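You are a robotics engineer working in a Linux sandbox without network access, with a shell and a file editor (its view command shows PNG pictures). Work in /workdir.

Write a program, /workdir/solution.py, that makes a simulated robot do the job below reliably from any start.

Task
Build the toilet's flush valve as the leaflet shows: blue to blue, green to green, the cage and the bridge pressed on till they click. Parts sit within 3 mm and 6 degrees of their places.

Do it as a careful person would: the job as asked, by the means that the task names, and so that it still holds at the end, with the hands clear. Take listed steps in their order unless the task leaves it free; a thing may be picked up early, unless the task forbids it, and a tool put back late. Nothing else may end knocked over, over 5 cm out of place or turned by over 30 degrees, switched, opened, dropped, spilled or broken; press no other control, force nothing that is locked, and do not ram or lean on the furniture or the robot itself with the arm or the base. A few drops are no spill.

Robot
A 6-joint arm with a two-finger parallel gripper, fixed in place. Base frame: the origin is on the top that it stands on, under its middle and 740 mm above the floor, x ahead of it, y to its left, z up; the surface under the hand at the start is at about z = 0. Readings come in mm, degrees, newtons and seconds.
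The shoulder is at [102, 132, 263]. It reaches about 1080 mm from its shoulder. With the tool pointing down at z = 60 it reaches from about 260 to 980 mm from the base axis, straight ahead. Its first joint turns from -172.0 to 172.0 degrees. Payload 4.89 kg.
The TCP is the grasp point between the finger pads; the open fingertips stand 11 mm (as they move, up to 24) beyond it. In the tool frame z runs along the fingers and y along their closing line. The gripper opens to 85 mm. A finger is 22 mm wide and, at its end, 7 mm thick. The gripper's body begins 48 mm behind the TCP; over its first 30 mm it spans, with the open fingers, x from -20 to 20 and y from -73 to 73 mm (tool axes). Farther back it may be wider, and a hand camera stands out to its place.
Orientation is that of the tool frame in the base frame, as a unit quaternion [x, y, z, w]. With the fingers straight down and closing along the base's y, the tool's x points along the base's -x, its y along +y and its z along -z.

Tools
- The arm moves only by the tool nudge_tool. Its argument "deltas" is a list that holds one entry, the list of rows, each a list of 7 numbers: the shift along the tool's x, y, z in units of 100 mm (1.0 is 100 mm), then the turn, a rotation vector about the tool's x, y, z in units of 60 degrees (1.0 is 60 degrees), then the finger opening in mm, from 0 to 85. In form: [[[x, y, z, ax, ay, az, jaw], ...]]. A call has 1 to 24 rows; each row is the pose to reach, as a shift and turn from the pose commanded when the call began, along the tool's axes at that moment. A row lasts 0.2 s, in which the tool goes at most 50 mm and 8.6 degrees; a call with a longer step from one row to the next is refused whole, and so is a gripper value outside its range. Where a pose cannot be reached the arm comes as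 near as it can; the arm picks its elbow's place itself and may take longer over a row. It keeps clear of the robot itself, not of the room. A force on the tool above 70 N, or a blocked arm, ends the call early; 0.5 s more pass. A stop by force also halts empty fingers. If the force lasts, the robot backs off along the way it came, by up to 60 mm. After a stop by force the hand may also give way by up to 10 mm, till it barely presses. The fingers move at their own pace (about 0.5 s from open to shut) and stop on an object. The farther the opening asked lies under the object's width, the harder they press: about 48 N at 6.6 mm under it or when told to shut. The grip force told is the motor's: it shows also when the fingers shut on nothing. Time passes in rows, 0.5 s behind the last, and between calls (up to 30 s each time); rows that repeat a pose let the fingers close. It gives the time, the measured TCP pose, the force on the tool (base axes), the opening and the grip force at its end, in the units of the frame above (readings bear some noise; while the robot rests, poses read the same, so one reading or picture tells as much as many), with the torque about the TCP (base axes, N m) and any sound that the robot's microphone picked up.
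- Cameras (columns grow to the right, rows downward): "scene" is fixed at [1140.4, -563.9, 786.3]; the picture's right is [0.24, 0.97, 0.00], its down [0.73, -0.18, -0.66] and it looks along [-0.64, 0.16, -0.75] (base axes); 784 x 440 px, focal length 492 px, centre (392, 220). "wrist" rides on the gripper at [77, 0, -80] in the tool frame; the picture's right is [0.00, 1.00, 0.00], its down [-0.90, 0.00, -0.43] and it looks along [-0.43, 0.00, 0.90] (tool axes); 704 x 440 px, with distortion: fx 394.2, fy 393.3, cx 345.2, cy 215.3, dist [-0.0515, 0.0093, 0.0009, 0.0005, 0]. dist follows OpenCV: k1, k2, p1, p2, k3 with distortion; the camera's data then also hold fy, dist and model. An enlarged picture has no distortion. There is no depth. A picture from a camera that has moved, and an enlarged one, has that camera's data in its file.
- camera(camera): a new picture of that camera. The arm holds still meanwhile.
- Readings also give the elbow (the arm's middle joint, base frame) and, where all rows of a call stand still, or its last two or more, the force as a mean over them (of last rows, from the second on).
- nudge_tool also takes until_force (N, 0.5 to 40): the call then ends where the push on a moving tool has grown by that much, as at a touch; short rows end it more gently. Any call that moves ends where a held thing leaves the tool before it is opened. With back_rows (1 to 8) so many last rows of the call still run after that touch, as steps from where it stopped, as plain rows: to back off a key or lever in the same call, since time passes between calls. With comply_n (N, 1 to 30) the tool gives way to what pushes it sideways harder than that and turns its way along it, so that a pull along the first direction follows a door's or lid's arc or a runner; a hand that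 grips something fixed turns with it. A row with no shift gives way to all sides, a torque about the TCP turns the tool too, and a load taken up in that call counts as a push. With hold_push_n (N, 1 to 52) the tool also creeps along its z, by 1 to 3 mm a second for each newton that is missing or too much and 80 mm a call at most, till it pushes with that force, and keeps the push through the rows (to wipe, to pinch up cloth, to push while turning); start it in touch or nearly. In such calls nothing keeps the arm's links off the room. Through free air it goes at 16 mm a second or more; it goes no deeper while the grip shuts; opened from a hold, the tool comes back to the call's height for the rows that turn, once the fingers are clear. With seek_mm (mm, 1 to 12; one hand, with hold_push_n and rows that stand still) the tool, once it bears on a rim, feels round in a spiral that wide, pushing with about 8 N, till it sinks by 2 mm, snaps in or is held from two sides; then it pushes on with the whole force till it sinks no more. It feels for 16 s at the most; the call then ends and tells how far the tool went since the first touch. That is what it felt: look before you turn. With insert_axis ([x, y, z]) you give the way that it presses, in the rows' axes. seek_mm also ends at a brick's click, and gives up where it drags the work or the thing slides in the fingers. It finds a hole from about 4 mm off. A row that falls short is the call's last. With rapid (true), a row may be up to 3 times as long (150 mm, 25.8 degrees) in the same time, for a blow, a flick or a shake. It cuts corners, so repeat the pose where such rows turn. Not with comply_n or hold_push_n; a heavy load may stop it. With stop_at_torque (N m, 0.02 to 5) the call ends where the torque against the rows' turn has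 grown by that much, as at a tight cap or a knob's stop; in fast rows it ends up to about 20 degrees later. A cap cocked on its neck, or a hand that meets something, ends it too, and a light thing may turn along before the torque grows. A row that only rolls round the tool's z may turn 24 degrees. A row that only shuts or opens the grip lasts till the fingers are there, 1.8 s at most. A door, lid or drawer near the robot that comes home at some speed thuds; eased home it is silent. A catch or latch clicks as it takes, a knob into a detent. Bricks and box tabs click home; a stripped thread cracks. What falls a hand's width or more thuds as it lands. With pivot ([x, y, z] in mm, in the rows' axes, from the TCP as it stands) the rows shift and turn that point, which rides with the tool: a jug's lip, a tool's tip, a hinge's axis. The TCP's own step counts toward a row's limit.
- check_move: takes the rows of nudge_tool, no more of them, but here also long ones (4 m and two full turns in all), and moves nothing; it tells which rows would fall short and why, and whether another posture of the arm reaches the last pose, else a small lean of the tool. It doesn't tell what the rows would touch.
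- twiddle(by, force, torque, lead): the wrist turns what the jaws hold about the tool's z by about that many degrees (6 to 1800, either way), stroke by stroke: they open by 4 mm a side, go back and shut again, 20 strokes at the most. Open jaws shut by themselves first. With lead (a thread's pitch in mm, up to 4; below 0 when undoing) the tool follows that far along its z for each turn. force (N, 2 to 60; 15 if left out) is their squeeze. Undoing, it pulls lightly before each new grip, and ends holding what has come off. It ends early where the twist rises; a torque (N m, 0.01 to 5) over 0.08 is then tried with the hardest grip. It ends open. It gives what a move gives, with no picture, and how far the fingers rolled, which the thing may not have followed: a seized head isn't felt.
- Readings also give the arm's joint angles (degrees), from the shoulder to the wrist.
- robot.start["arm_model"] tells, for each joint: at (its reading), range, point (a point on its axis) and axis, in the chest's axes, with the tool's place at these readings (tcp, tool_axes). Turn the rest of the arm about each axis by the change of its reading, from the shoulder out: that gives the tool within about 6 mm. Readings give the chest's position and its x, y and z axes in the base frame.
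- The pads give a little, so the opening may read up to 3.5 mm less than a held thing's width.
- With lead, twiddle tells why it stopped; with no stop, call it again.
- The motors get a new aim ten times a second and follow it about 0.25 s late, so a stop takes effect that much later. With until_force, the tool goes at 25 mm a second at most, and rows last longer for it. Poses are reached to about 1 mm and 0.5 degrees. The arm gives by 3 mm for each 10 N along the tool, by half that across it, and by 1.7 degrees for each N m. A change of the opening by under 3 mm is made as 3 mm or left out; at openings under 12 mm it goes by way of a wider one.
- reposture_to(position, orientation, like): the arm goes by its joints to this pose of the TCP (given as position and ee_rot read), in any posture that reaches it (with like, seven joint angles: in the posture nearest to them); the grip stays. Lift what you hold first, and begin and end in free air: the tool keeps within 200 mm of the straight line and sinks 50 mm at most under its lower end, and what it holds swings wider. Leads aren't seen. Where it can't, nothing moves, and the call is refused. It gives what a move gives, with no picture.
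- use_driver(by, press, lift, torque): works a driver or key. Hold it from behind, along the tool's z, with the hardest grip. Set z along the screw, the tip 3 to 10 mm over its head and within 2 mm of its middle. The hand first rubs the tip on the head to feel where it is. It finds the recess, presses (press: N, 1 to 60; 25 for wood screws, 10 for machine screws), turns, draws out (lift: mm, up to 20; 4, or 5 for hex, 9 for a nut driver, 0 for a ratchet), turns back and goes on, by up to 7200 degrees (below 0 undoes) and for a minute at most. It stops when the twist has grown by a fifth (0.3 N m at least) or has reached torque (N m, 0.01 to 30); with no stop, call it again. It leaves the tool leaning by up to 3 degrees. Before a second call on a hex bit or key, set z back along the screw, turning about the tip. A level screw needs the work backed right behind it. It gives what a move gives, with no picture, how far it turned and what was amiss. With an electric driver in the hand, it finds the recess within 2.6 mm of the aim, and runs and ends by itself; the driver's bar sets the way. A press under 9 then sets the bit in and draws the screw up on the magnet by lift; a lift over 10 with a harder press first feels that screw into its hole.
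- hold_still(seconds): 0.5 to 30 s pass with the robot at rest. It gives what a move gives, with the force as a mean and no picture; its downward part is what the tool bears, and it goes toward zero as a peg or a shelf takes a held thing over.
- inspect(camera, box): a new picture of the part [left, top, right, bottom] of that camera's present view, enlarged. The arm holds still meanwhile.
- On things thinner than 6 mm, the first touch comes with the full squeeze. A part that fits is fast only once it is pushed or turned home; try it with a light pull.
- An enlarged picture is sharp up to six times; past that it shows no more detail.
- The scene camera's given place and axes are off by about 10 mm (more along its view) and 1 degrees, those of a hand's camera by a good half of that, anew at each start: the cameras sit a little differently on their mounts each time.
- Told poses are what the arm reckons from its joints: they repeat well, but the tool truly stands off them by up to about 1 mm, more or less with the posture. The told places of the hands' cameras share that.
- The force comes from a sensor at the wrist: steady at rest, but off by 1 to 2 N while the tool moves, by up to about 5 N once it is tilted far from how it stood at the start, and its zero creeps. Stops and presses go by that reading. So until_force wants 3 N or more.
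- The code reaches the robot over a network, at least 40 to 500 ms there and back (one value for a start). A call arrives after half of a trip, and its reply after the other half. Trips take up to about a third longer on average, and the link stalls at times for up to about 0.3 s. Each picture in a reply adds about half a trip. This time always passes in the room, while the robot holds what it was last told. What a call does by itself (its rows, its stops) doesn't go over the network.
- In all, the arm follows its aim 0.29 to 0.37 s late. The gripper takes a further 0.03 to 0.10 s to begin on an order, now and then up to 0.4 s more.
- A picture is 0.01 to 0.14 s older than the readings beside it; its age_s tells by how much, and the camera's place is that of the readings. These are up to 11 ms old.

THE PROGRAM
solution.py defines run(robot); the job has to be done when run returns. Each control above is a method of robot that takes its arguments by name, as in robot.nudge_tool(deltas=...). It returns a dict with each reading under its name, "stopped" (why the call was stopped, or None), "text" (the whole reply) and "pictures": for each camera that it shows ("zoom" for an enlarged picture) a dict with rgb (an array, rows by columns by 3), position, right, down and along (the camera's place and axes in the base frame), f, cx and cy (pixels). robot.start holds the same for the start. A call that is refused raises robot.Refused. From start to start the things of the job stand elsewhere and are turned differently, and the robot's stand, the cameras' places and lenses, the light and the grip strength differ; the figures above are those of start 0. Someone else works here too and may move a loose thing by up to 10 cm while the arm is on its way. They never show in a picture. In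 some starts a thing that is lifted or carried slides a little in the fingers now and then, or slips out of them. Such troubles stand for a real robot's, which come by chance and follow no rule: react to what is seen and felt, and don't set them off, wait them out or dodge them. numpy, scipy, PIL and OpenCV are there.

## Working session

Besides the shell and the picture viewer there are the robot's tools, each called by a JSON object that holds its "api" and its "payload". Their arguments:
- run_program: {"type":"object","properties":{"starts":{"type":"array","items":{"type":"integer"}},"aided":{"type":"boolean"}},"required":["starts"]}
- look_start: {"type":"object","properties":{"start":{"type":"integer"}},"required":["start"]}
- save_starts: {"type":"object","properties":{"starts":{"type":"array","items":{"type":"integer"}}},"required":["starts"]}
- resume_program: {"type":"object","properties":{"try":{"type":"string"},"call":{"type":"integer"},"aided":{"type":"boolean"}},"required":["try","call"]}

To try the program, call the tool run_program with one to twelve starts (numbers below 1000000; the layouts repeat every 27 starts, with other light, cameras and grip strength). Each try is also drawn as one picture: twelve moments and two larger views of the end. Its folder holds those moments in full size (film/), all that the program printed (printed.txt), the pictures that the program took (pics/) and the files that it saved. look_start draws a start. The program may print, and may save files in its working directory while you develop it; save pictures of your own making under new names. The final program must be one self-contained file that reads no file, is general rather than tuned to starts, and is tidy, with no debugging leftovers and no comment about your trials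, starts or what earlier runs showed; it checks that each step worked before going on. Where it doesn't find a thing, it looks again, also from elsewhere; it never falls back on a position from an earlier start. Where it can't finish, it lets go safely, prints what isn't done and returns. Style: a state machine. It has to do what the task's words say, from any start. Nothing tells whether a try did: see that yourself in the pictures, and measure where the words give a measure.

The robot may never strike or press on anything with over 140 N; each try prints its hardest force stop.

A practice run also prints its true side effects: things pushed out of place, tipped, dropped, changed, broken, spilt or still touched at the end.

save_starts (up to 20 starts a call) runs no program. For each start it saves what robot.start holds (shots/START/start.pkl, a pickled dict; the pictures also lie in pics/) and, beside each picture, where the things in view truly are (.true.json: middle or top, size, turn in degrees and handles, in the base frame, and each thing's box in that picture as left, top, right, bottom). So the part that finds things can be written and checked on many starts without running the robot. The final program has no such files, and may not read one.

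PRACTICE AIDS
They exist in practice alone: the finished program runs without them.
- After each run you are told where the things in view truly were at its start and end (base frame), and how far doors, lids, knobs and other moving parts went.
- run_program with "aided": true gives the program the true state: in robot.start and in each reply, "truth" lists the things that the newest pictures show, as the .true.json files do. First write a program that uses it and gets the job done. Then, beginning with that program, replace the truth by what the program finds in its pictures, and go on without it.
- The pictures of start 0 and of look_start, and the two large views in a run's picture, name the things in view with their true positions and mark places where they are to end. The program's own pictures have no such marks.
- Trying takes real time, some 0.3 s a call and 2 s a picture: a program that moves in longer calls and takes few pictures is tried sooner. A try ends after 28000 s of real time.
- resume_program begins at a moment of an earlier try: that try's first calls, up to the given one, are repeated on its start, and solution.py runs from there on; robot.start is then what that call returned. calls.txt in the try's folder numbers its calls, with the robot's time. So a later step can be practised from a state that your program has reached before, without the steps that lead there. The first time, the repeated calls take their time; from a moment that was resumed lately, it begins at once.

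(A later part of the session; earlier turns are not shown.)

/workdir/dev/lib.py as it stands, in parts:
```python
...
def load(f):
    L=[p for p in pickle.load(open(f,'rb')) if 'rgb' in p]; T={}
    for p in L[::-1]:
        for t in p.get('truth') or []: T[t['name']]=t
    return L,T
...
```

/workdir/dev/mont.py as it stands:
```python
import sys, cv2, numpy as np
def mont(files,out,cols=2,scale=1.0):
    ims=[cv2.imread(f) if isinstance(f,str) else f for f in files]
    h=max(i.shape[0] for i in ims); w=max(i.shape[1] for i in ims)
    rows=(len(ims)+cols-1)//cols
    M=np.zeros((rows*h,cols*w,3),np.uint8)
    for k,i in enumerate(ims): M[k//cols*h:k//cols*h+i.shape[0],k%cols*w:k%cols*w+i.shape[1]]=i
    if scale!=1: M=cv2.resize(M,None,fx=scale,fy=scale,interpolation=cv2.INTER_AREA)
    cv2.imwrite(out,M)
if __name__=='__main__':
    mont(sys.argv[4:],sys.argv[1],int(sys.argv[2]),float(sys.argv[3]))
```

```bash
cd /workdir; cat dev/kin.py; echo ------; cat dev/lib.py; echo ------; cat dev/cal.py; echo -----; cat tmp/t1.py; echo ----; cat dev/x2.py
```

```text
def joints_of(pose):
    z = pose[:3, 2]
    wrist = pose[:3, 3] - 242 * z - (60, 0, 263)
    r = np.hypot(*wrist[:2])
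    if r < 150:
        return None
    pan = np.arctan2(wrist[1], wrist[0]) - np.arcsin(134 / r)
    out, side = np.array([np.cos(pan), np.sin(pan), 0]), np.array([-np.sin(pan), np.cos(pan), 0])
    link = unit(np.cross(z, side))
    a, h = (wrist - 100 * link) @ out, (wrist - 100 * link)[2]
    c = (a * a + h * h - 425 ** 2 - 392 ** 2) / (2 * 425 * 392)
    if abs(c) > 1:
        return None
    elbow = np.arccos(c)
    lift = np.arctan2(a, h) - np.arctan2(392 * np.sin(elbow), 425 + 392 * c)
    pitch = lift + elbow + np.arctan2(link[2], link @ out)
    return np.degrees([pan, lift, elbow, pitch, np.arccos(z @ side), np.arctan2(pose[:3, 1] @ link, -pose[:3, 0] @ link)])


def pose_of(joints):
    pan, lift, elbow, pitch, bend, roll = np.radians(joints)
    out, side = np.array([np.cos(pan), np.sin(pan), 0]), np.array([-np.sin(pan), np.cos(pan), 0])
    bent = lift + elbow
    link = np.cos(pitch - bent) * out + np.sin(pitch - bent) * Z
    z = np.cos(bend) * side + np.sin(bend) * np.cross(side, link)
    x = -np.cos(roll) * link - np.sin(roll) * np.cross(z, link)
    wrist = ((60, 0, 263) + 134 * side + 100 * link
             + (425 * np.sin(lift) + 392 * np.sin(bent)) * out + (425 * np.cos(lift) + 392 * np.cos(bent)) * Z)
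    pose = np.eye(4)
    pose[:3] = np.column_stack([x, np.cross(z, x), z, wrist + 242 * z])
    return pose
------
import sys,pickle,glob,time; sys.path.insert(0,'/workdir/dev')
for _f in sorted(glob.glob('/workdir/dev/src/*.py')): exec(compile(open(_f).read(),_f,'exec'))
from mont import mont
np.set_printoptions(precision=2,suppress=True,linewidth=200)
SETS=(0,1,2,3,4,6,8,10,11,13,16,18)
def load(f):
    L=[p for p in pickle.load(open(f,'rb')) if 'rgb' in p]; T={}
    for p in L[::-1]:
        for t in p.get('truth') or []: T[t['name']]=t
    return L,T
def draw(v,things,rgb,k=1,scenery=(),col=(0,0,255)):
    im=cv2.resize(rgb[:,:,::-1],None,fx=k,fy=k,interpolation=cv2.INTER_CUBIC)
    for t in things:
        P,_,_=v.outline(t,list(scenery))
        for p in v.pixels(carry(t.pose,P)): cv2.circle(im,tuple((((p+.5)*k-.5)*16).astype(int)),13,col,-1,cv2.LINE_AA,4)
    return im
def snap(v,t,mm=16):
    P,Tn,_=v.outline(t,[]); rel=inverse(v.pose)@t.pose; q=carry(rel,P); px=v.project(q); n=unit((v.project(carry(rel,P+.1*Tn))-px)[:,::-1]*(-1,1)); k=v.f/np.median(q[:,2])
    im=cv2.GaussianBlur(v.tone,(0,0),max(1,.4*k)); gx=cv2.Sobel(im,-1,1,0); gy=cv2.Sobel(im,-1,0,1); best=(-1,0,0); g=np.arange(-mm,mm+.1,.8)
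    for dx in g:
        q=px[None]+np.stack([dx+0*g,g],1)[:,None]*k
        s=np.minimum(norm(sample(gx,q)*n[None,:,:1]+sample(gy,q)*n[None,:,1:]),.5).mean(1); j=s.argmax()
        if s[j]>best[0]: best=(s[j],dx,g[j])
    return np.array([best[1],best[2],0])
def calibrated(s):
    L,T=load(f'/workdir/runs/008_start{s}/log.pkl'); cam,sc=Camera(),Camera(); V={p['name']:View(p,sc if 'scene' in p['name'] else cam,0,not p['name'].endswith('z')) for p in L}
    for p in L: V[p['name']].rgb=p['rgb']; V[p['name']].jaw=p['grip']
    cam.pose,sc.pose,B=pickle.load(open('/workdir/tmp/cal.pkl','rb'))[s]
    return V,T,Thing(base_shape(),B)
def ortho(v,pose,hx,hy,k,step=20):
    x,y=np.meshgrid(np.arange(-hx,hx,1/k),np.arange(hy,-hy,-1/k)); im=sample(v.rgb,v.pixels(carry(pose,np.dstack([x,y,0*x]))),cv2.INTER_CUBIC)[:,:,::-1].copy()
    for a in range(-300,301,step):
        for b in range(-300,301,step): cv2.circle(im,(int((a+hx)*k),int((hy-b)*k)),2 if a and b else 3,(0,0,255),-1)
    return im
def fitdims(model,x0,sig,spans,dsig=3.):
    """model(dict)->list of (view,Thing); outlines must keep their point count"""
    keys=list(x0); x=np.array([x0[k] for k in keys],float); xi=x.copy(); s=np.array([sig.get(k,dsig) for k in keys],float)
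    for sp in spans:
        obs=[]
        for v,t in model(dict(zip(keys,x))):
            eye=carry(inverse(t.pose),v.pose[:3,3]); A,_=t.shape.outline(eye); P,Tn,_=v.outline(t,getattr(t,'scenery',[]))
            if len(P)<5: obs.append(None); continue
            from scipy.spatial import cKDTree
            idx=cKDTree(A).query(P)[1]; W=carry(t.pose,P); px=v.pixels(W); n=unit((v.pixels(carry(t.pose,P+.1*Tn))-px)[:,::-1]*(-1,1)); mm=np.median(norm(W-v.pose[:3,3]))/v.f
            o,w=v.edges(px,n,max(.9,sp/mm)); obs.append((idx,px,n,o*mm,w/max(sp,mm,.5)**2,mm,len(A)))
        J=[]
        for i in range(len(x)):
            y=x.copy(); y[i]+=1e-3; col=[]
            for (v,t),o in zip(model(dict(zip(keys,y))),obs):
                if o is None: continue
                A,_=t.shape.outline(carry(inverse(t.pose),v.pose[:3,3]))
                col.append(((v.pixels(carry(t.pose,A[o[0]]))-o[1])*o[2]).sum(1)*o[5]/1e-3 if len(A)==o[6] else 0*o[3])
            J.append(np.concatenate(col))
        J=np.array(J).T; r=np.concatenate([o[3] for o in obs if o]); w=np.concatenate([o[4] for o in obs if o])
        x=x+np.linalg.solve(J.T@(J*w[:,None])+np.diag(1/s**2),J.T@(w*r)-(x-xi)/s**2)
    return dict(zip(keys,x))
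def show(d): print({k:round(float(v),2) for k,v in d.items() if k[0]!='_'})
------
exec(open('/workdir/dev/lib.py').read())
out={}
for s in SETS:
    L,T=load(f'runs/008_start{s}/log.pkl'); cam,sc=Camera(),Camera(); V={p['name']:View(p,sc if 'scene' in p['name'] else cam,0,not p['name'].endswith('z')) for p in L}
    b=T['flush valve base']; B=Thing(base_shape(),frame([*b['centre'][:2],0],[0,0,b['yaw']]),(.3,.3,0,0,0,.3))
    cam.pose=frame(-snap(V['basez'],B)); t0=time.time()
    W=[V[k] for k in('far','near','base','basez')]
    adjust([B],W,[],(6,5,4,4,3,3,2,2,1.5,1,1,.5),[cam]); B.doubt=(3,3,0,0,0,3); adjust([B],W,[],(1,1,.5,.5),[cam])
    sc.pose=frame(-snap(V['scene1'],B,40))
    print(s,cam.pose[:3,3],turn_of(cam.pose),B.pose[:2,3]-b['centre'][:2],round((turn_of(B.pose)[2]-b['yaw']),2),np.array([v.misfit(B,*v.outline(B,[])[:2],.3)[3] if v.outline(B,[])[2]>0.02 else 0 for v in W]),round(time.time()-t0,2))
    out[s]=(cam.pose,sc.pose,B.pose)
pickle.dump(out,open('tmp/cal.pkl','wb'))
-----
exec(open('/workdir/dev/lib.py').read())
import json
for s in range(20):
    S=pickle.load(open(f'shots/{s}/start.pkl','rb')); T={}
    for f in glob.glob(f'shots/{s}/pics/*.true.json'):
        d=json.load(open(f)); d=d if isinstance(d,list) else d.get('things',d)
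        for t in d: T[t['name']]=t
    if s in SETS: T=load(f'runs/008_start{s}/log.pkl')[1]
    b=Bench(); v=View(S['pictures']['scene'],b.scene_camera,0); line=f'{s:2}'
    for th,n in ((b.base,'flush valve base'),(b.leaflet,'flush valve leaflet'),(b.trays[0],'valve body tray'),(b.trays[1],'valve top tray')):
        t0=time.time(); spots=None
        if th is b.leaflet: spots=[carry(b.base.pose@frame(turn=a*Z),(300,0,130)) for a in range(0,360,30)]
        G=b.candidates(th,v,spots)
        if not G: line+=' | none'; continue
        t=T.get(n); f=lambda g:(f"{g[0]:.2f} {norm(g[1][:2,3]-t['centre'][:2]):3.0f}mm {(turn_of(g[1])[2]-t['yaw']+180)%360-180:4.0f}" if t else f'{g[0]:.2f}      ?    ')
        other=[g for g in G if not alike(th.shape,g[1],G[0][1],60,30)]; th.pose=G[0][1]
        line+=f' | {f(G[0])} / {other[0][0] if other else 0:.2f} {time.time()-t0:.1f}s'
    print(line)
----
import pickle
MOUNT=np.eye(4); MOUNT[:3]=np.column_stack([[0,1,0],[-.9030,0,-.4297],[-.4297,0,.9030],[76.87,0,-79.8]])
def tcp(r):
    T=np.eye(4); T[:3,:3]=Rotation.from_quat(r['ee_rot']).as_matrix(); T[:3,3]=r['position']; return T
def rv(T): return np.degrees(cv2.Rodrigues(T[:3,:3])[0].ravel())
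def tip(w): return 11+57*(np.sqrt(1-(np.sin(np.radians(40))-(85-w)/114)**2)-np.cos(np.radians(40)))
def down(p,yaw): return frame(p,[0,0,yaw])@frame(turn=[180,0,0])
class H:
    def __init__(s,robot): s.r=robot; s.last=robot.start; s.T=tcp(robot.start); s.jaw=85; s.log=[]; s.truth={}; s.see(robot.start)
    def see(s,r):
        for t in r.get('truth') or []: s.truth[t['name']]=t
    def call(s,rows,tag='',**o):
        r=s.r.nudge_tool(deltas=[[list(map(float,x)) for x in rows]],**o); s.last=r; s.T=tcp(r)
        s.log.append(dict(name='move',tag=tag,o=o,**{k:v for k,v in r.items() if k not in('pictures','truth')}))
        if tag: print(tag,r['time_s'],r['position'],'F',r['ft_force'],'w',r['grip_width'],r['grip_force'],r['stopped'],{k:v for k,v in r.items() if 'sound' in k or 'hear' in k})
        return r
    def go(s,T,step=45,turn=8,tag='',**o):
        D=inverse(s.T)@T; v=rv(D); n=int(max(np.linalg.norm(D[:3,3])/step,np.linalg.norm(v)/turn))+1
        if n>24:
            s.go(s.T@frame(D[:3,3]/2,v/2),step,turn,**o); return s.go(T,step,turn,tag,**o)
        return s.call([[*(D[:3,3]*k/n/100),*(v*k/n/60),s.jaw] for k in range(1,n+1)],tag,**o)
    def stay(s,n=3,tag='',**o): return s.call([[0]*6+[s.jaw]]*n,tag,**o)
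    def far(s,T):
        q0=joints_of(s.T); q1=joints_of(T); P=[pose_of(q0+(q1-q0)*t) for t in np.linspace(0,1,41)]
        L=sum(max(np.linalg.norm((inverse(a)@b)[:3,3])/44,np.linalg.norm(rv(inverse(a)@b))/7.5) for a,b in zip(P,P[1:])); n=int(L*1.1)+1
        P=[pose_of(q0+(q1-q0)*k/n) for k in range(1,n+1)]
        for i in range(0,n,20):
            D=[inverse(s.T)@p for p in P[i:i+20]]; s.call([[*(d[:3,3]/100),*(rv(d)/60),s.jaw] for d in D])
    def pic(s,name,box=(0,0,704,440),cam='wrist'):
        r=s.r.inspect(camera=cam,box=list(box)) if cam=='wrist' else s.r.camera(camera='scene'); s.see(r)
        P=dict(r['pictures']['zoom' if cam=='wrist' else 'scene']); P.update(name=name,truth=r.get('truth'),tcp=s.T.copy(),grip=s.last['grip_width']); s.log.append(P)
        if cam=='wrist': s.T=View(P).told@inverse(MOUNT)
def up(T,z): T=T.copy(); T[2,3]=z; return T
def run(robot):
    h=H(robot)
    try: job(h)
    finally: pickle.dump(h.log,open('log.pkl','wb'))
def job(h):
    b=h.truth['flush valve base']; by=b['yaw']; B=frame([*b['centre'][:2],0],[0,0,by])
    def best(p,yaws,near):
        c=[(abs(joints_of(down(p,y))[5]-near),y) for y in yaws if joints_of(down(p,y)) is not None]; return min(c)[1]
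    JOB=[('valve seal',48,2,7,0,29,(45,135,225,315)),('overflow tube',24,6,30,0,24.3,(45,135,225,315)),('valve cage',57,7,30,0,17,(45,135,225,315)),
         ('blue float',37,5,9,-58,39.4,(0,180)),('green float',37,5,9,58,65.4,(0,180)),('button bridge',38,7,22,0,104,(0,180)),
         ('large flush button',26.7,5,7,-20,104,(0,180)),('small flush button',18.6,5,7,20,104,(0,180))]
    h.pic('scene',cam='scene'); JOB=JOB[5:]
    for name,w,sq,lap,x,seat,yaws in JOB:
        t=h.truth[name]; c=np.array(t['centre'],float); ht=t['size'][2]; ht=8.4 if w==48 else ht
        others=[np.array(o['centre'][:2])-c[:2] for n,o in h.truth.items() if n!=name and 'centre' in o and n in [j[0] for j in JOB]]
        def room(y):
            d=np.array([-np.sin(np.radians(y)),np.cos(np.radians(y))]); return min(min(np.linalg.norm(o-k*d*40) for o in others for k in(1,-1)),70)
        ys=list(range(0,360,15)); m=max(map(room,ys)); ys=[y for y in ys if room(y)>m-5]
        if 'bridge' in name: ys=[t['yaw'],t['yaw']+180]
        foot=t['foot_top_z'][0]; y=best([*(c[:2]*.9),60],ys,0)
        G=down([*c[:2],foot+ht-lap+tip(w)],y)
        if 'bridge' in name:
            tr=np.array(h.truth['valve top tray']['centre'])-c; ax=np.array([np.cos(np.radians(t['yaw'])),np.sin(np.radians(t['yaw'])),0]); sg=np.sign(tr@ax)
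            P=frame(c,[0,0,t['yaw']])@frame(turn=[0,-sg*t['tilt'],0])@frame([0,0,-18]); G=P@down([0,0,36-lap+tip(w)],y-t['yaw']); yaws=(y-t['yaw'],)
            G=max((G@frame([0,0,12],[a,0,0])@frame([0,0,-12]) for a in (14,-14)),key=lambda g:g[:2,2]@c[:2])
        h.jaw=min(85,w+20); h.far(up(G,200)); h.go(G@frame([0,0,-60])); h.pic(name+' hover')
        h.go(G@frame([0,0,-30])); h.go(G,5,until_force=8); h.jaw=w-sq; h.stay(4,name+' grip')
        h.go(up(h.T,h.T[2,3]+20),10); zt=ht-lap+tip(w); h.go(up(h.T,max(140+zt,h.T[2,3])))
        p=carry(B,[x,0,seat+zt]); Q=down(p,best(p,[by+a for a in yaws],joints_of(h.T)[5]))
        top={'valve seal':36,'overflow tube':46,'valve cage':101,'button bridge':127}.get(name,127 if 'float' in name else 142)
        h.far(up(Q,(140 if 'flush' not in name else 155)+zt)); h.go(up(Q,top+8+zt)); h.pic(name+' held'); h.pic(name+' heldz',(200,200,504,440)); print('  held',h.truth[name]['centre'],h.truth[name]['tilt'],np.round(h.T[:3,3],1),'zt',round(zt,1))
        r=h.go(up(Q,Q[2,3]-(0 if 'blue' in name else 6 if 'flush' not in name else 3)),5,tag=' down',until_force=6)
        if r['stopped'] and h.T[2,3]>Q[2,3]+5:
            r=h.stay(3,' seek',hold_push_n=8,seek_mm=4); print(r['text'][:300])
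            if h.T[2,3]>Q[2,3]+5: h.go(up(h.T,Q[2,3]-3),5,tag=' down2',until_force=6)
        if name in('valve cage','button bridge'):
            h.stay(6,' push12',hold_push_n=12); h.jaw=w+14; h.stay(3); h.go(up(h.T,190)); h.pic('pre'); print('  pre',h.truth[name]['foot_top_z'],h.truth[name]['tilt'])
            h.jaw=0; top=h.truth[name]['foot_top_z'][1]; h.go(up(Q,top+24+8)); h.go(up(Q,top+24-5),3,tag=' touch',until_force=5)
            for f in (15,25,35,45):
                r=h.stay(6,' push%d'%f,hold_push_n=f)
                if 'heard' in r: break
            h.go(up(h.T,h.T[2,3]+20))
        h.jaw=min(85,w+14); h.stay(3,' open'); h.go(up(h.T,max(h.T[2,3]+40,190))); h.pic(name+' done'); print('  done',h.truth[name]['centre'],h.truth[name]['foot_top_z'],h.truth[name]['tilt'],'base',h.truth['flush valve base']['centre'],h.truth['flush valve base']['yaw'])
        h.go(up(h.T,230))
    h.jaw=85
    for yaw,tilt,z in ((45,-10,240),(135,-30,200),(270,-30,200)):
        P=frame(turn=[0,0,by+yaw])@frame(turn=[180,0,0])@frame(turn=[0,tilt+25 if tilt==-10 else -tilt-10,0]); C=P@MOUNT
        P[:3,3]=B[:3,3]+[0,0,90]-C[:3,2]*260-C[:3,3]
        if joints_of(P) is not None and P[2,3]>185: h.far(P); h.pic('end',(120,60,584,350))
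```

```bash
cd /workdir; cat dev/x1.py; echo -----; cat dev/collect.py; ls runs runs/008_start0 runs/009_start7 shots/0 shots/0/pics; cat shots/0/pics/*scene.true.json | head -c 5000
```

```text
import pickle
MOUNT=np.eye(4); MOUNT[:3]=np.column_stack([[0,1,0],[-.9030,0,-.4297],[-.4297,0,.9030],[76.87,0,-79.8]])
def tcp(r):
    T=np.eye(4); T[:3,:3]=Rotation.from_quat(r['ee_rot']).as_matrix(); T[:3,3]=r['position']; return T
def rv(T): return np.degrees(cv2.Rodrigues(T[:3,:3])[0].ravel())
def tip(w): return 11+57*(np.sqrt(1-(np.sin(np.radians(40))-(85-w)/114)**2)-np.cos(np.radians(40)))
def down(p,yaw): return frame(p,[0,0,yaw])@frame(turn=[180,0,0])
class H:
    def __init__(s,robot): s.r=robot; s.last=robot.start; s.T=tcp(robot.start); s.jaw=85; s.log=[]; s.truth={}; s.see(robot.start)
    def see(s,r):
        for t in r.get('truth') or []: s.truth[t['name']]=t
    def call(s,rows,tag='',**o):
        r=s.r.nudge_tool(deltas=[[list(map(float,x)) for x in rows]],**o); s.last=r; s.T=tcp(r)
        s.log.append(dict(name='move',tag=tag,o=o,**{k:v for k,v in r.items() if k not in('pictures','truth')}))
        if tag: print(tag,r['time_s'],r['position'],'F',r['ft_force'],'w',r['grip_width'],r['grip_force'],r['stopped'],{k:v for k,v in r.items() if 'sound' in k or 'hear' in k})
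        return r
    def go(s,T,step=45,turn=8,tag='',**o):
        D=inverse(s.T)@T; v=rv(D); n=int(max(np.linalg.norm(D[:3,3])/step,np.linalg.norm(v)/turn))+1
        if n>24:
            s.go(s.T@frame(D[:3,3]/2,v/2),step,turn,**o); return s.go(T,step,turn,tag,**o)
        return s.call([[*(D[:3,3]*k/n/100),*(v*k/n/60),s.jaw] for k in range(1,n+1)],tag,**o)
    def stay(s,n=3,tag='',**o): return s.call([[0]*6+[s.jaw]]*n,tag,**o)
    def far(s,T):
        q0=joints_of(s.T); q1=joints_of(T); P=[pose_of(q0+(q1-q0)*t) for t in np.linspace(0,1,41)]
        L=sum(max(np.linalg.norm((inverse(a)@b)[:3,3])/44,np.linalg.norm(rv(inverse(a)@b))/7.5) for a,b in zip(P,P[1:])); n=int(L*1.1)+1
        P=[pose_of(q0+(q1-q0)*k/n) for k in range(1,n+1)]
        for i in range(0,n,20):
            D=[inverse(s.T)@p for p in P[i:i+20]]; s.call([[*(d[:3,3]/100),*(rv(d)/60),s.jaw] for d in D])
    def pic(s,name,box=(0,0,704,440),cam='wrist'):
        r=s.r.inspect(camera=cam,box=list(box)) if cam=='wrist' else s.r.camera(camera='scene'); s.see(r)
        P=dict(r['pictures']['zoom' if cam=='wrist' else 'scene']); P.update(name=name,truth=r.get('truth'),tcp=s.T.copy(),grip=s.last['grip_width']); s.log.append(P)
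        if cam=='wrist': s.T=View(P).told@inverse(MOUNT)
def up(T,z): T=T.copy(); T[2,3]=z; return T
def run(robot):
    h=H(robot)
    try: job(h)
    finally: pickle.dump(h.log,open('log.pkl','wb'))
def job(h):
    b=h.truth['flush valve base']; by=b['yaw']; B=frame([*b['centre'][:2],0],[0,0,by])
    def best(p,yaws,near):
        c=[(abs(joints_of(down(p,y))[5]-near),y) for y in yaws if joints_of(down(p,y)) is not None]; return min(c)[1]
    JOB=[('valve seal',48,2,7,0,29,(45,135,225,315)),('overflow tube',24,6,30,0,24.3,(45,135,225,315)),('valve cage',57,7,30,0,17,(45,135,225,315)),
         ('blue float',37,5,9,-58,39.4,(0,180)),('green float',37,5,9,58,65.4,(0,180)),('button bridge',38,7,22,0,103,(0,180)),
         ('large flush button',26.7,5,7,-20,108,(0,180)),('small flush button',18.6,5,7,20,108,(0,180))]
    h.go(up(h.T,300))
    for name,w,sq,lap,x,seat,yaws in JOB:
        t=h.truth[name]; c=np.array(t['centre'],float); ht=t['size'][2]; ht=8.4 if w==48 else ht
        others=[np.array(o['centre'][:2])-c[:2] for n,o in h.truth.items() if n!=name and 'centre' in o and n in [j[0] for j in JOB]]
        def room(y):
            d=np.array([-np.sin(np.radians(y)),np.cos(np.radians(y))]); return min(min(np.linalg.norm(o-k*d*40) for o in others for k in(1,-1)),70)
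        ys=list(range(0,360,15)); m=max(map(room,ys)); ys=[y for y in ys if room(y)>m-5]
        if 'bridge' in name: ys=[t['yaw'],t['yaw']+180]
        foot=t['foot_top_z'][0]; y=best([*c[:2],60],ys,0)
        G=down([*c[:2],foot+ht-lap+tip(w)],y)
        if 'bridge' in name:
            tr=np.array(h.truth['valve top tray']['centre'])-c; ax=np.array([np.cos(np.radians(t['yaw'])),np.sin(np.radians(t['yaw'])),0]); sg=np.sign(tr@ax)
            P=frame(c,[0,0,t['yaw']])@frame(turn=[0,-sg*t['tilt'],0])@frame([0,0,-18]); G=P@down([0,0,36-lap+tip(w)],y-t['yaw']); yaws=(y-t['yaw'],)
        h.jaw=min(85,w+20); h.far(up(G,230)); h.go(up(G,G[2,3]+60)); h.pic(name+' hover')
        h.go(up(G,G[2,3]+20)); h.go(G,5,until_force=8); h.jaw=w-sq; h.stay(4,name+' grip')
        h.go(up(h.T,h.T[2,3]+20),10); zt=ht-lap+tip(w); h.go(up(h.T,max(140+zt,h.T[2,3])))
        p=carry(B,[x,0,seat+zt]); Q=down(p,best(p,[by+a for a in yaws],joints_of(h.T)[5]))
        top={'valve seal':36,'overflow tube':46,'valve cage':101,'button bridge':127}.get(name,127 if 'float' in name else 140)
        h.far(up(Q,(140 if 'flush' not in name else 150)+zt)); h.go(up(Q,top+8+zt)); h.pic(name+' held'); h.pic(name+' heldz',(200,200,504,440)); print('  held',h.truth[name]['centre'],h.truth[name]['tilt'],np.round(h.T[:3,3],1),'zt',round(zt,1))
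        r=h.go(up(Q,Q[2,3]-(0 if 'blue' in name else 6 if 'flush' not in name else 3)),5,tag=' down',until_force=6)
        if r['stopped'] and h.T[2,3]>Q[2,3]+5:
            r=h.stay(3,' seek',hold_push_n=8,seek_mm=4); print(r['text'][:300])
            if h.T[2,3]>Q[2,3]+5: h.go(up(h.T,Q[2,3]-3),5,tag=' down2',until_force=6)
        if name in('valve cage','button bridge'):
            for f in (10,20,30,40,50):
                r=h.stay(6,' push%d'%f,hold_push_n=f)
                if 'click' in r['text']: print(r['text'][:500]); break
            h.go(up(h.T,h.T[2,3]+.01),tag=' rest')
        h.jaw=min(85,w+14); h.stay(3,' open'); h.go(up(h.T,max(h.T[2,3]+40,190))); h.pic(name+' done'); print('  done',h.truth[name]['centre'],h.truth[name]['foot_top_z'],h.truth[name]['tilt'],'base',h.truth['flush valve base']['centre'],h.truth['flush valve base']['yaw'])
        h.go(up(h.T,230))
    h.jaw=85
    for yaw,tilt,z in ((45,-10,240),(135,-30,200),(270,-30,200)):
        P=frame(turn=[0,0,by+yaw])@frame(turn=[180,0,0])@frame(turn=[0,tilt+25 if tilt==-10 else -tilt-10,0]); C=P@MOUNT
        P[:3,3]=B[:3,3]+[0,0,90]-C[:3,2]*260-C[:3,3]
        if joints_of(P) is not None and P[2,3]>185: h.far(P); h.pic('end',(120,60,584,350))
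-----
import numpy as np, cv2
from scipy.spatial.transform import Rotation

X, Y, Z = np.eye(3)


def unit(v):
    v = np.asarray(v, float)
    return v / (np.linalg.norm(v, axis=-1, keepdims=True) + 1e-12)


def frame(shift=(0, 0, 0), turn=(0, 0, 0)):
    """Pose from a shift in mm and a rotation vector in degrees."""
    pose = np.eye(4)
    pose[:3, :3] = cv2.Rodrigues(np.radians(np.asarray(turn, float)))[0]
    pose[:3, 3] = shift
    return pose


def inverse(pose):
    back = np.eye(4)
    back[:3, :3] = pose[:3, :3].T
    back[:3, 3] = -pose[:3, 3] @ pose[:3, :3]
    return back


def carry(pose, points):
    return np.asarray(points) @ pose[:3, :3].T + pose[:3, 3]


class Shape:
    """A body made of turned pieces (axis along z), boxes and marks drawn on them."""

    def __init__(self):
        self.bands, self.boxes, self.curves = [], [], []

    def ring(self, x, y, z, r):
        a = np.linspace(0, 2 * np.pi, 40, endpoint=False)
        c, s = np.cos(a), np.sin(a)
        self.curves.append((np.c_[x + r * c, y + r * s, z + 0 * a], np.c_[-s, c, 0 * a]))
        return self

    def line(self, a, b, n=12):
        a, b = np.array(a, float), np.array(b, float)
        t = (np.arange(n)[:, None] + 0.5) / n
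        self.curves.append((a + t * (b - a), np.tile(unit(b - a), (n, 1))))
        return self

    def turned(self, colour, profile, x=0.0, y=0.0):
        for (r0, z0), (r1, z1) in zip(profile, profile[1:]):
            self.bands.append((x, y, r0, z0, r1, z1, colour))
        for r, z in dict.fromkeys(profile):
            if r > 0:
                self.ring(x, y, z, r)
        return self

    def box(self, colour, low, high, edges=True):
        low, high = np.array(low, float), np.array(high, float)
        self.boxes.append((low, high, colour))
        if edges:
            for k in range(3):
                for pick in ((0, 0), (0, 1), (1, 0), (1, 1)):
                    a = np.where(np.insert(pick, k, 0), high, low)
                    b = np.where(np.insert(pick, k, 1), high, low)
                    self.line(a, b)
        return self

    def outline(self, eye):
        points, tangents = map(list, zip(*self.curves))
        t = (np.arange(8) + 0.5) / 8
        for x, y, r0, z0, r1, z1, _ in self.bands:
            if r0 == r1:
                toward = np.arctan2(eye[1] - y, eye[0] - x)
                half = np.arccos(min(1.0, r0 / (np.hypot(eye[0] - x, eye[1] - y) + 1e-9)))
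                for a in (toward - half, toward + half):
                    points.append(np.c_[x + r0 * np.cos(a) + 0 * t, y + r0 * np.sin(a) + 0 * t, z0 + t * (z1 - z0)])
                    tangents.append(np.tile(Z, (8, 1)))
        return np.vstack(points), np.vstack(tangents)

    def cast(self, eye, rays):
        depth, seen = np.full(len(rays), np.inf), np.full(len(rays), -1)

        def keep(t, ok, colour):
            ok = ok & (t > 0) & (t < depth)
            depth[ok], seen[ok] = t[ok], colour

        dx, dy, dz = (rays + 1e-12).T
        for x, y, r0, z0, r1, z1, colour in self.bands:
            ex, ey, ez = eye[0] - x, eye[1] - y, eye[2] - z0
            if z0 == z1:
                t = -ez / dz
                r = np.hypot(ex + t * dx, ey + t * dy)
                keep(t, (r - r0) * (r - r1) <= 0, colour)
                continue
            k = (r1 - r0) / (z1 - z0)
            a = dx * dx + dy * dy - (k * dz) ** 2
            b = ex * dx + ey * dy - (r0 + k * ez) * k * dz
            root = b * b - a * (ex * ex + ey * ey - (r0 + k * ez) ** 2)
            for sign in (-1, 1):
                t = (-b + sign * np.sqrt(np.abs(root))) / a
                z = ez + t * dz
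                keep(t, (root > 0) & (z * (z - z1 + z0) <= 0), colour)
        for low, high, colour in self.boxes:
            a, b = (low - eye) / (rays + 1e-12), (high - eye) / (rays + 1e-12)
            t = np.minimum(a, b).max(1)
            keep(t, t <= np.maximum(a, b).min(1), colour)
        return depth, seen


class View:
    def __init__(self, picture):
        self.rgb = picture["rgb"]
        self.told = np.eye(4)
        self.told[:3] = np.column_stack([picture[k] for k in ("right", "down", "along", "position")])
        self.told[:3, :3] = Rotation.from_matrix(self.told[:3, :3]).as_matrix()
        self.f = picture["f"]
        self.centre = np.array([picture["cx"], picture["cy"]]) - 0.5
        self.size = np.array(self.rgb.shape[1::-1])
        self.tone = cv2.GaussianBlur(np.log(self.rgb.astype(np.float32) + 25), (0, 0), 0.8)

    def project(self, points):
        return points[..., :2] / np.maximum(points[..., 2:], 1) * self.f + self.centre


def sample(image, pixels):
    pixels = pixels.astype(np.float32)
    return cv2.remap(image, pixels[..., 0], pixels[..., 1], cv2.INTER_LINEAR, borderMode=cv2.BORDER_REPLICATE)


def visible(view, shape, pose):
    eye = inverse(pose)[:3, 3]
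    points, tangents = shape.outline(eye)
    span = np.linalg.norm(points - eye, axis=1)
    pixels = view.project(carry(pose, points))
    along = view.project(carry(pose, points + 0.1 * tangents)) - pixels
    normals = unit(np.c_[-along[:, 1], along[:, 0]])
    rays = unit(points - eye)
    side = unit(np.cross(rays, tangents))
    d = [shape.cast(eye, unit(points + s * side - eye))[0] for s in (-0.15, 0.15)]
    ok = (np.maximum(*d) > span - 0.6) & (np.minimum(*d) > span - 4)& ((pixels > 3) & (pixels < view.size - 4)).all(1)
    ok &= np.linalg.norm(along, axis=1) > 0.02 * view.f / span
    return points, pixels, normals, span, ok


def edges(view, pixels, normals, sigma):
    """Offset (px) and weight of the picture's edge near each point."""
    reach = max(3.0, 3 * sigma)
    t = np.linspace(-reach, reach, int(2 * reach / max(0.5, reach / 20)) + 1)
    step = t[1] - t[0]
    line = pixels[:, None] + t[None, :, None] * normals[:, None]
    h = max(1.0, step) * normals[:, None]
    g = np.linalg.norm(sample(view.tone, line + h) - sample(view.tone, line - h), axis=2)
    peak = (g[:, 1:-1] >= g[:, :-2]) & (g[:, 1:-1] > g[:, 2:])
    bend = np.minimum(g[:, :-2] - 2 * g[:, 1:-1] + g[:, 2:], -1e-6)
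    at = t[1:-1] + step * np.clip(0.5 * (g[:, :-2] - g[:, 2:]) / bend, -1, 1)
    w = peak * np.clip(g[:, 1:-1] - 0.04, 0, 0.4) * np.exp(-0.5 * (at / sigma) ** 2)
    total = w.sum(1)
    return (w * at).sum(1) / (total + 1e-9), total / (total + 0.05)
def joints_of(pose):
    z = pose[:3, 2]
    wrist = pose[:3, 3] - 242 * z - (60, 0, 263)
    r = np.hypot(*wrist[:2])
    if r < 150:
        return None
    pan = np.arctan2(wrist[1], wrist[0]) - np.arcsin(134 / r)
    out, side = np.array([np.cos(pan), np.sin(pan), 0]), np.array([-np.sin(pan), np.cos(pan), 0])
    link = unit(np.cross(z, side))
    a, h = (wrist - 100 * link) @ out, (wrist - 100 * link)[2]
    c = (a * a + h * h - 425 ** 2 - 392 ** 2) / (2 * 425 * 392)
    if abs(c) > 1:
        return None
    elbow = np.arccos(c)
    lift = np.arctan2(a, h) - np.arctan2(392 * np.sin(elbow), 425 + 392 * c)
    pitch = lift + elbow + np.arctan2(link[2], link @ out)
    return np.degrees([pan, lift, elbow, pitch, np.arccos(z @ side), np.arctan2(pose[:3, 1] @ link, -pose[:3, 0] @ link)])


def pose_of(joints):
    pan, lift, elbow, pitch, bend, roll = np.radians(joints)
    out, side = np.array([np.cos(pan), np.sin(pan), 0]), np.array([-np.sin(pan), np.cos(pan), 0])
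    bent = lift + elbow
    link = np.cos(pitch - bent) * out + np.sin(pitch - bent) * Z
    z = np.cos(bend) * side + np.sin(bend) * np.cross(side, link)
    x = -np.cos(roll) * link - np.sin(roll) * np.cross(z, link)
    wrist = ((60, 0, 263) + 134 * side + 100 * link
             + (425 * np.sin(lift) + 392 * np.sin(bent)) * out + (425 * np.cos(lift) + 392 * np.cos(bent)) * Z)
    pose = np.eye(4)
    pose[:3] = np.column_stack([x, np.cross(z, x), z, wrist + 242 * z])
    return pose
import pickle,time
MOUNT=np.eye(4); MOUNT[:3]=np.column_stack([[0,1,0],[-.9030,0,-.4297],[-.4297,0,.9030],[76.8,0,-79.8]])
def tcp(r):
    T=np.eye(4); T[:3,:3]=Rotation.from_quat(r['ee_rot']).as_matrix(); T[:3,3]=r['position']; return T
def okq(q): return q is not None and 35<q[2]<125 and abs(q[5])<150 and q[0]>-105
def run(robot):
    last=robot.start; log=[]
    def keep(r,key,name):
        P=dict(r['pictures'][key]); P.update(name=name,truth=r.get('truth'),tcp=tcp(last),joints=last['joint angles'],grip=last['grip_width']); log.append(P)
    keep(last,'scene','scene0')
    T={t['name']:np.array(t['centre']) for t in last['truth'] if 'centre' in t}
    a=(T['valve seal']+T['valve cage']+T['overflow tube'])/3; b=(T['blue float']+T['green float']+T['small flush button']+T['large flush button'])/4
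    if np.hypot(*a[:2])<np.hypot(*b[:2]): a,b=b,a
    for name,c,roll in (('far',a,-70),('base',T['flush valve base'],10),('near',b,100)):
        c=np.array([c[0],c[1],20.]); best=None
        for yaw in range(0,360,10):
            for tilt in (-25,-15,0,10):
                P=frame(turn=[0,0,yaw])@frame(turn=[180,0,0])@frame(turn=[0,-tilt,0]); C=P@MOUNT
                P[:3,3]=c-C[:3,2]*(310+C[2,3]-20)/-C[2,2]-C[:3,3]; q=joints_of(P)
                if not okq(q) or np.hypot(P[0,3]-60,P[1,3])<380: continue
                cost=abs(q[5]-roll)+2*abs(tilt+8)
                if best is None or cost<best[0]: best=(cost,P,q)
        _,P,q=best
        try: last=robot.reposture_to(position=list(map(float,P[:3,3])),orientation=list(map(float,Rotation.from_matrix(P[:3,:3]).as_quat())),like=list(map(float,np.insert(q,2,0))))
        except robot.Refused as e: print('refused',e,q); continue
        pass
        keep(robot.inspect(camera='wrist',box=[0,0,704,440]),'zoom',name)
        keep(robot.inspect(camera='wrist',box=[150,93,540,337]),'zoom',name+'z')
        if name=='base': keep(robot.camera(camera='scene'),'scene','scene1')
    keep(robot.camera(camera='scene'),'scene','scene2')
    pickle.dump(log,open('log.pkl','wb'))
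runs:
002_start0
003_start0
004_start1
004_start13
004_start16
004_start6
005_start16
006_start8
008_start0
008_start1
008_start10
008_start11
008_start13
008_start16
008_start18
008_start2
008_start3
008_start4
008_start6
008_start8
009_start0
009_start7
010_start7
011_start6

runs/008_start0:
calls.txt
film
film.png
log.pkl
pics
printed.txt
solution.py

runs/009_start7:
calls.txt
film
film.png
log.pkl
pics
printed.txt
solution.py

shots/0:
pics
start.pkl

shots/0/pics:
000_scene.json
000_scene.png
000_scene.true.json
000_wrist.json
000_wrist.png
000_wrist.true.json
{"time_s": 0.0, "things": [{"name": "flush valve base", "centre": [568.0, -443.0, 63.0], "size": [170.0, 110.0, 126.0], "yaw": 63.0, "tilt": 0, "foot_top_z": [0.0, 126.0], "box": [327, 225, 424, 303]}, {"name": "valve seal", "centre": [708.0, -674.0, 9.0], "size": [48.0, 48.0, 9.0], "yaw": 161.0, "tilt": 0, "foot_top_z": [4.0, 13.0], "box": [248, 347, 277, 376]}, {"name": "overflow tube", "centre": [774.0, -630.0, 42.0], "size": [46.0, 46.0, 76.0], "yaw": -66.0, "tilt": 0, "foot_top_z": [4.0, 80.0], "box": [277, 365, 306, 404]}, {"name": "blue float", "centre": [431.0, -305.0, 18.0], "size": [38.0, 36.0, 28.0], "yaw": -111.0, "tilt": 0, "foot_top_z": [4.0, 32.0], "box": [416, 195, 434, 217]}, {"name": "green float", "centre": [375.0, -379.0, 18.0], "size": [38.0, 36.0, 28.0], "yaw": 108.0, "tilt": 0, "foot_top_z": [4.0, 32.0], "box": [377, 184, 394, 205]}, {"name": "large flush button", "centre": [277.0, -287.0, 22.0], "size": [27.0, 27.0, 35.0], "yaw": -95.0, "tilt": 0, "foot_top_z": [4.0, 39.0], "box": [408, 149, 419, 164]}, {"name": "small flush button", "centre": [293.0, -363.0, 22.0], "size": [19.0, 19.0, 35.0], "yaw": 70.0, "tilt": 0, "foot_top_z": [4.0, 39.0], "box": [380, 160, 388, 174]}, {"name": "valve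 cage", "centre": [601.0, -650.0, 47.0], "size": [57.0, 57.0, 86.0], "yaw": 135.0, "tilt": 0, "foot_top_z": [4.0, 90.0], "box": [246, 268, 287, 321]}, {"name": "button bridge", "centre": [321.0, -143.0, 29.0], "size": [144.0, 38.0, 36.0], "yaw": -44.0, "tilt": 9, "foot_top_z": [0.0, 58.0], "box": [457, 142, 495, 182]}, {"name": "valve top tray", "centre": [347.0, -311.0, 11.0], "size": [228.0, 268.0, 21.0], "yaw": 135.0, "tilt": 0, "foot_top_z": [0.0, 21.0], "box": [337, 138, 484, 239]}]}
```

```bash
cd /workdir; cat dev/mont.py; cat > tmp/v1.py <<'E'
exec(open('/workdir/dev/lib.py').read())
ims=[]
for s in (0,6,13):
    L,T=load(f'runs/008_start{s}/log.pkl'); D={p['name']:p for p in L}
    ims.append(np.hstack([cv2.resize(D[k]['rgb'][:,:,::-1],(660,412)) for k in('scene1','far','near')]))
cv2.imwrite('tmp/v1.png',np.vstack(ims))
E
python3 tmp/v1.py
```

```text
import sys, cv2, numpy as np
def mont(files,out,cols=2,scale=1.0):
    ims=[cv2.imread(f) if isinstance(f,str) else f for f in files]
    h=max(i.shape[0] for i in ims); w=max(i.shape[1] for i in ims)
    rows=(len(ims)+cols-1)//cols
    M=np.zeros((rows*h,cols*w,3),np.uint8)
    for k,i in enumerate(ims): M[k//cols*h:k//cols*h+i.shape[0],k%cols*w:k%cols*w+i.shape[1]]=i
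    if scale!=1: M=cv2.resize(M,None,fx=scale,fy=scale,interpolation=cv2.INTER_AREA)
    cv2.imwrite(out,M)
if __name__=='__main__':
    mont(sys.argv[4:],sys.argv[1],int(sys.argv[2]),float(sys.argv[3]))
```

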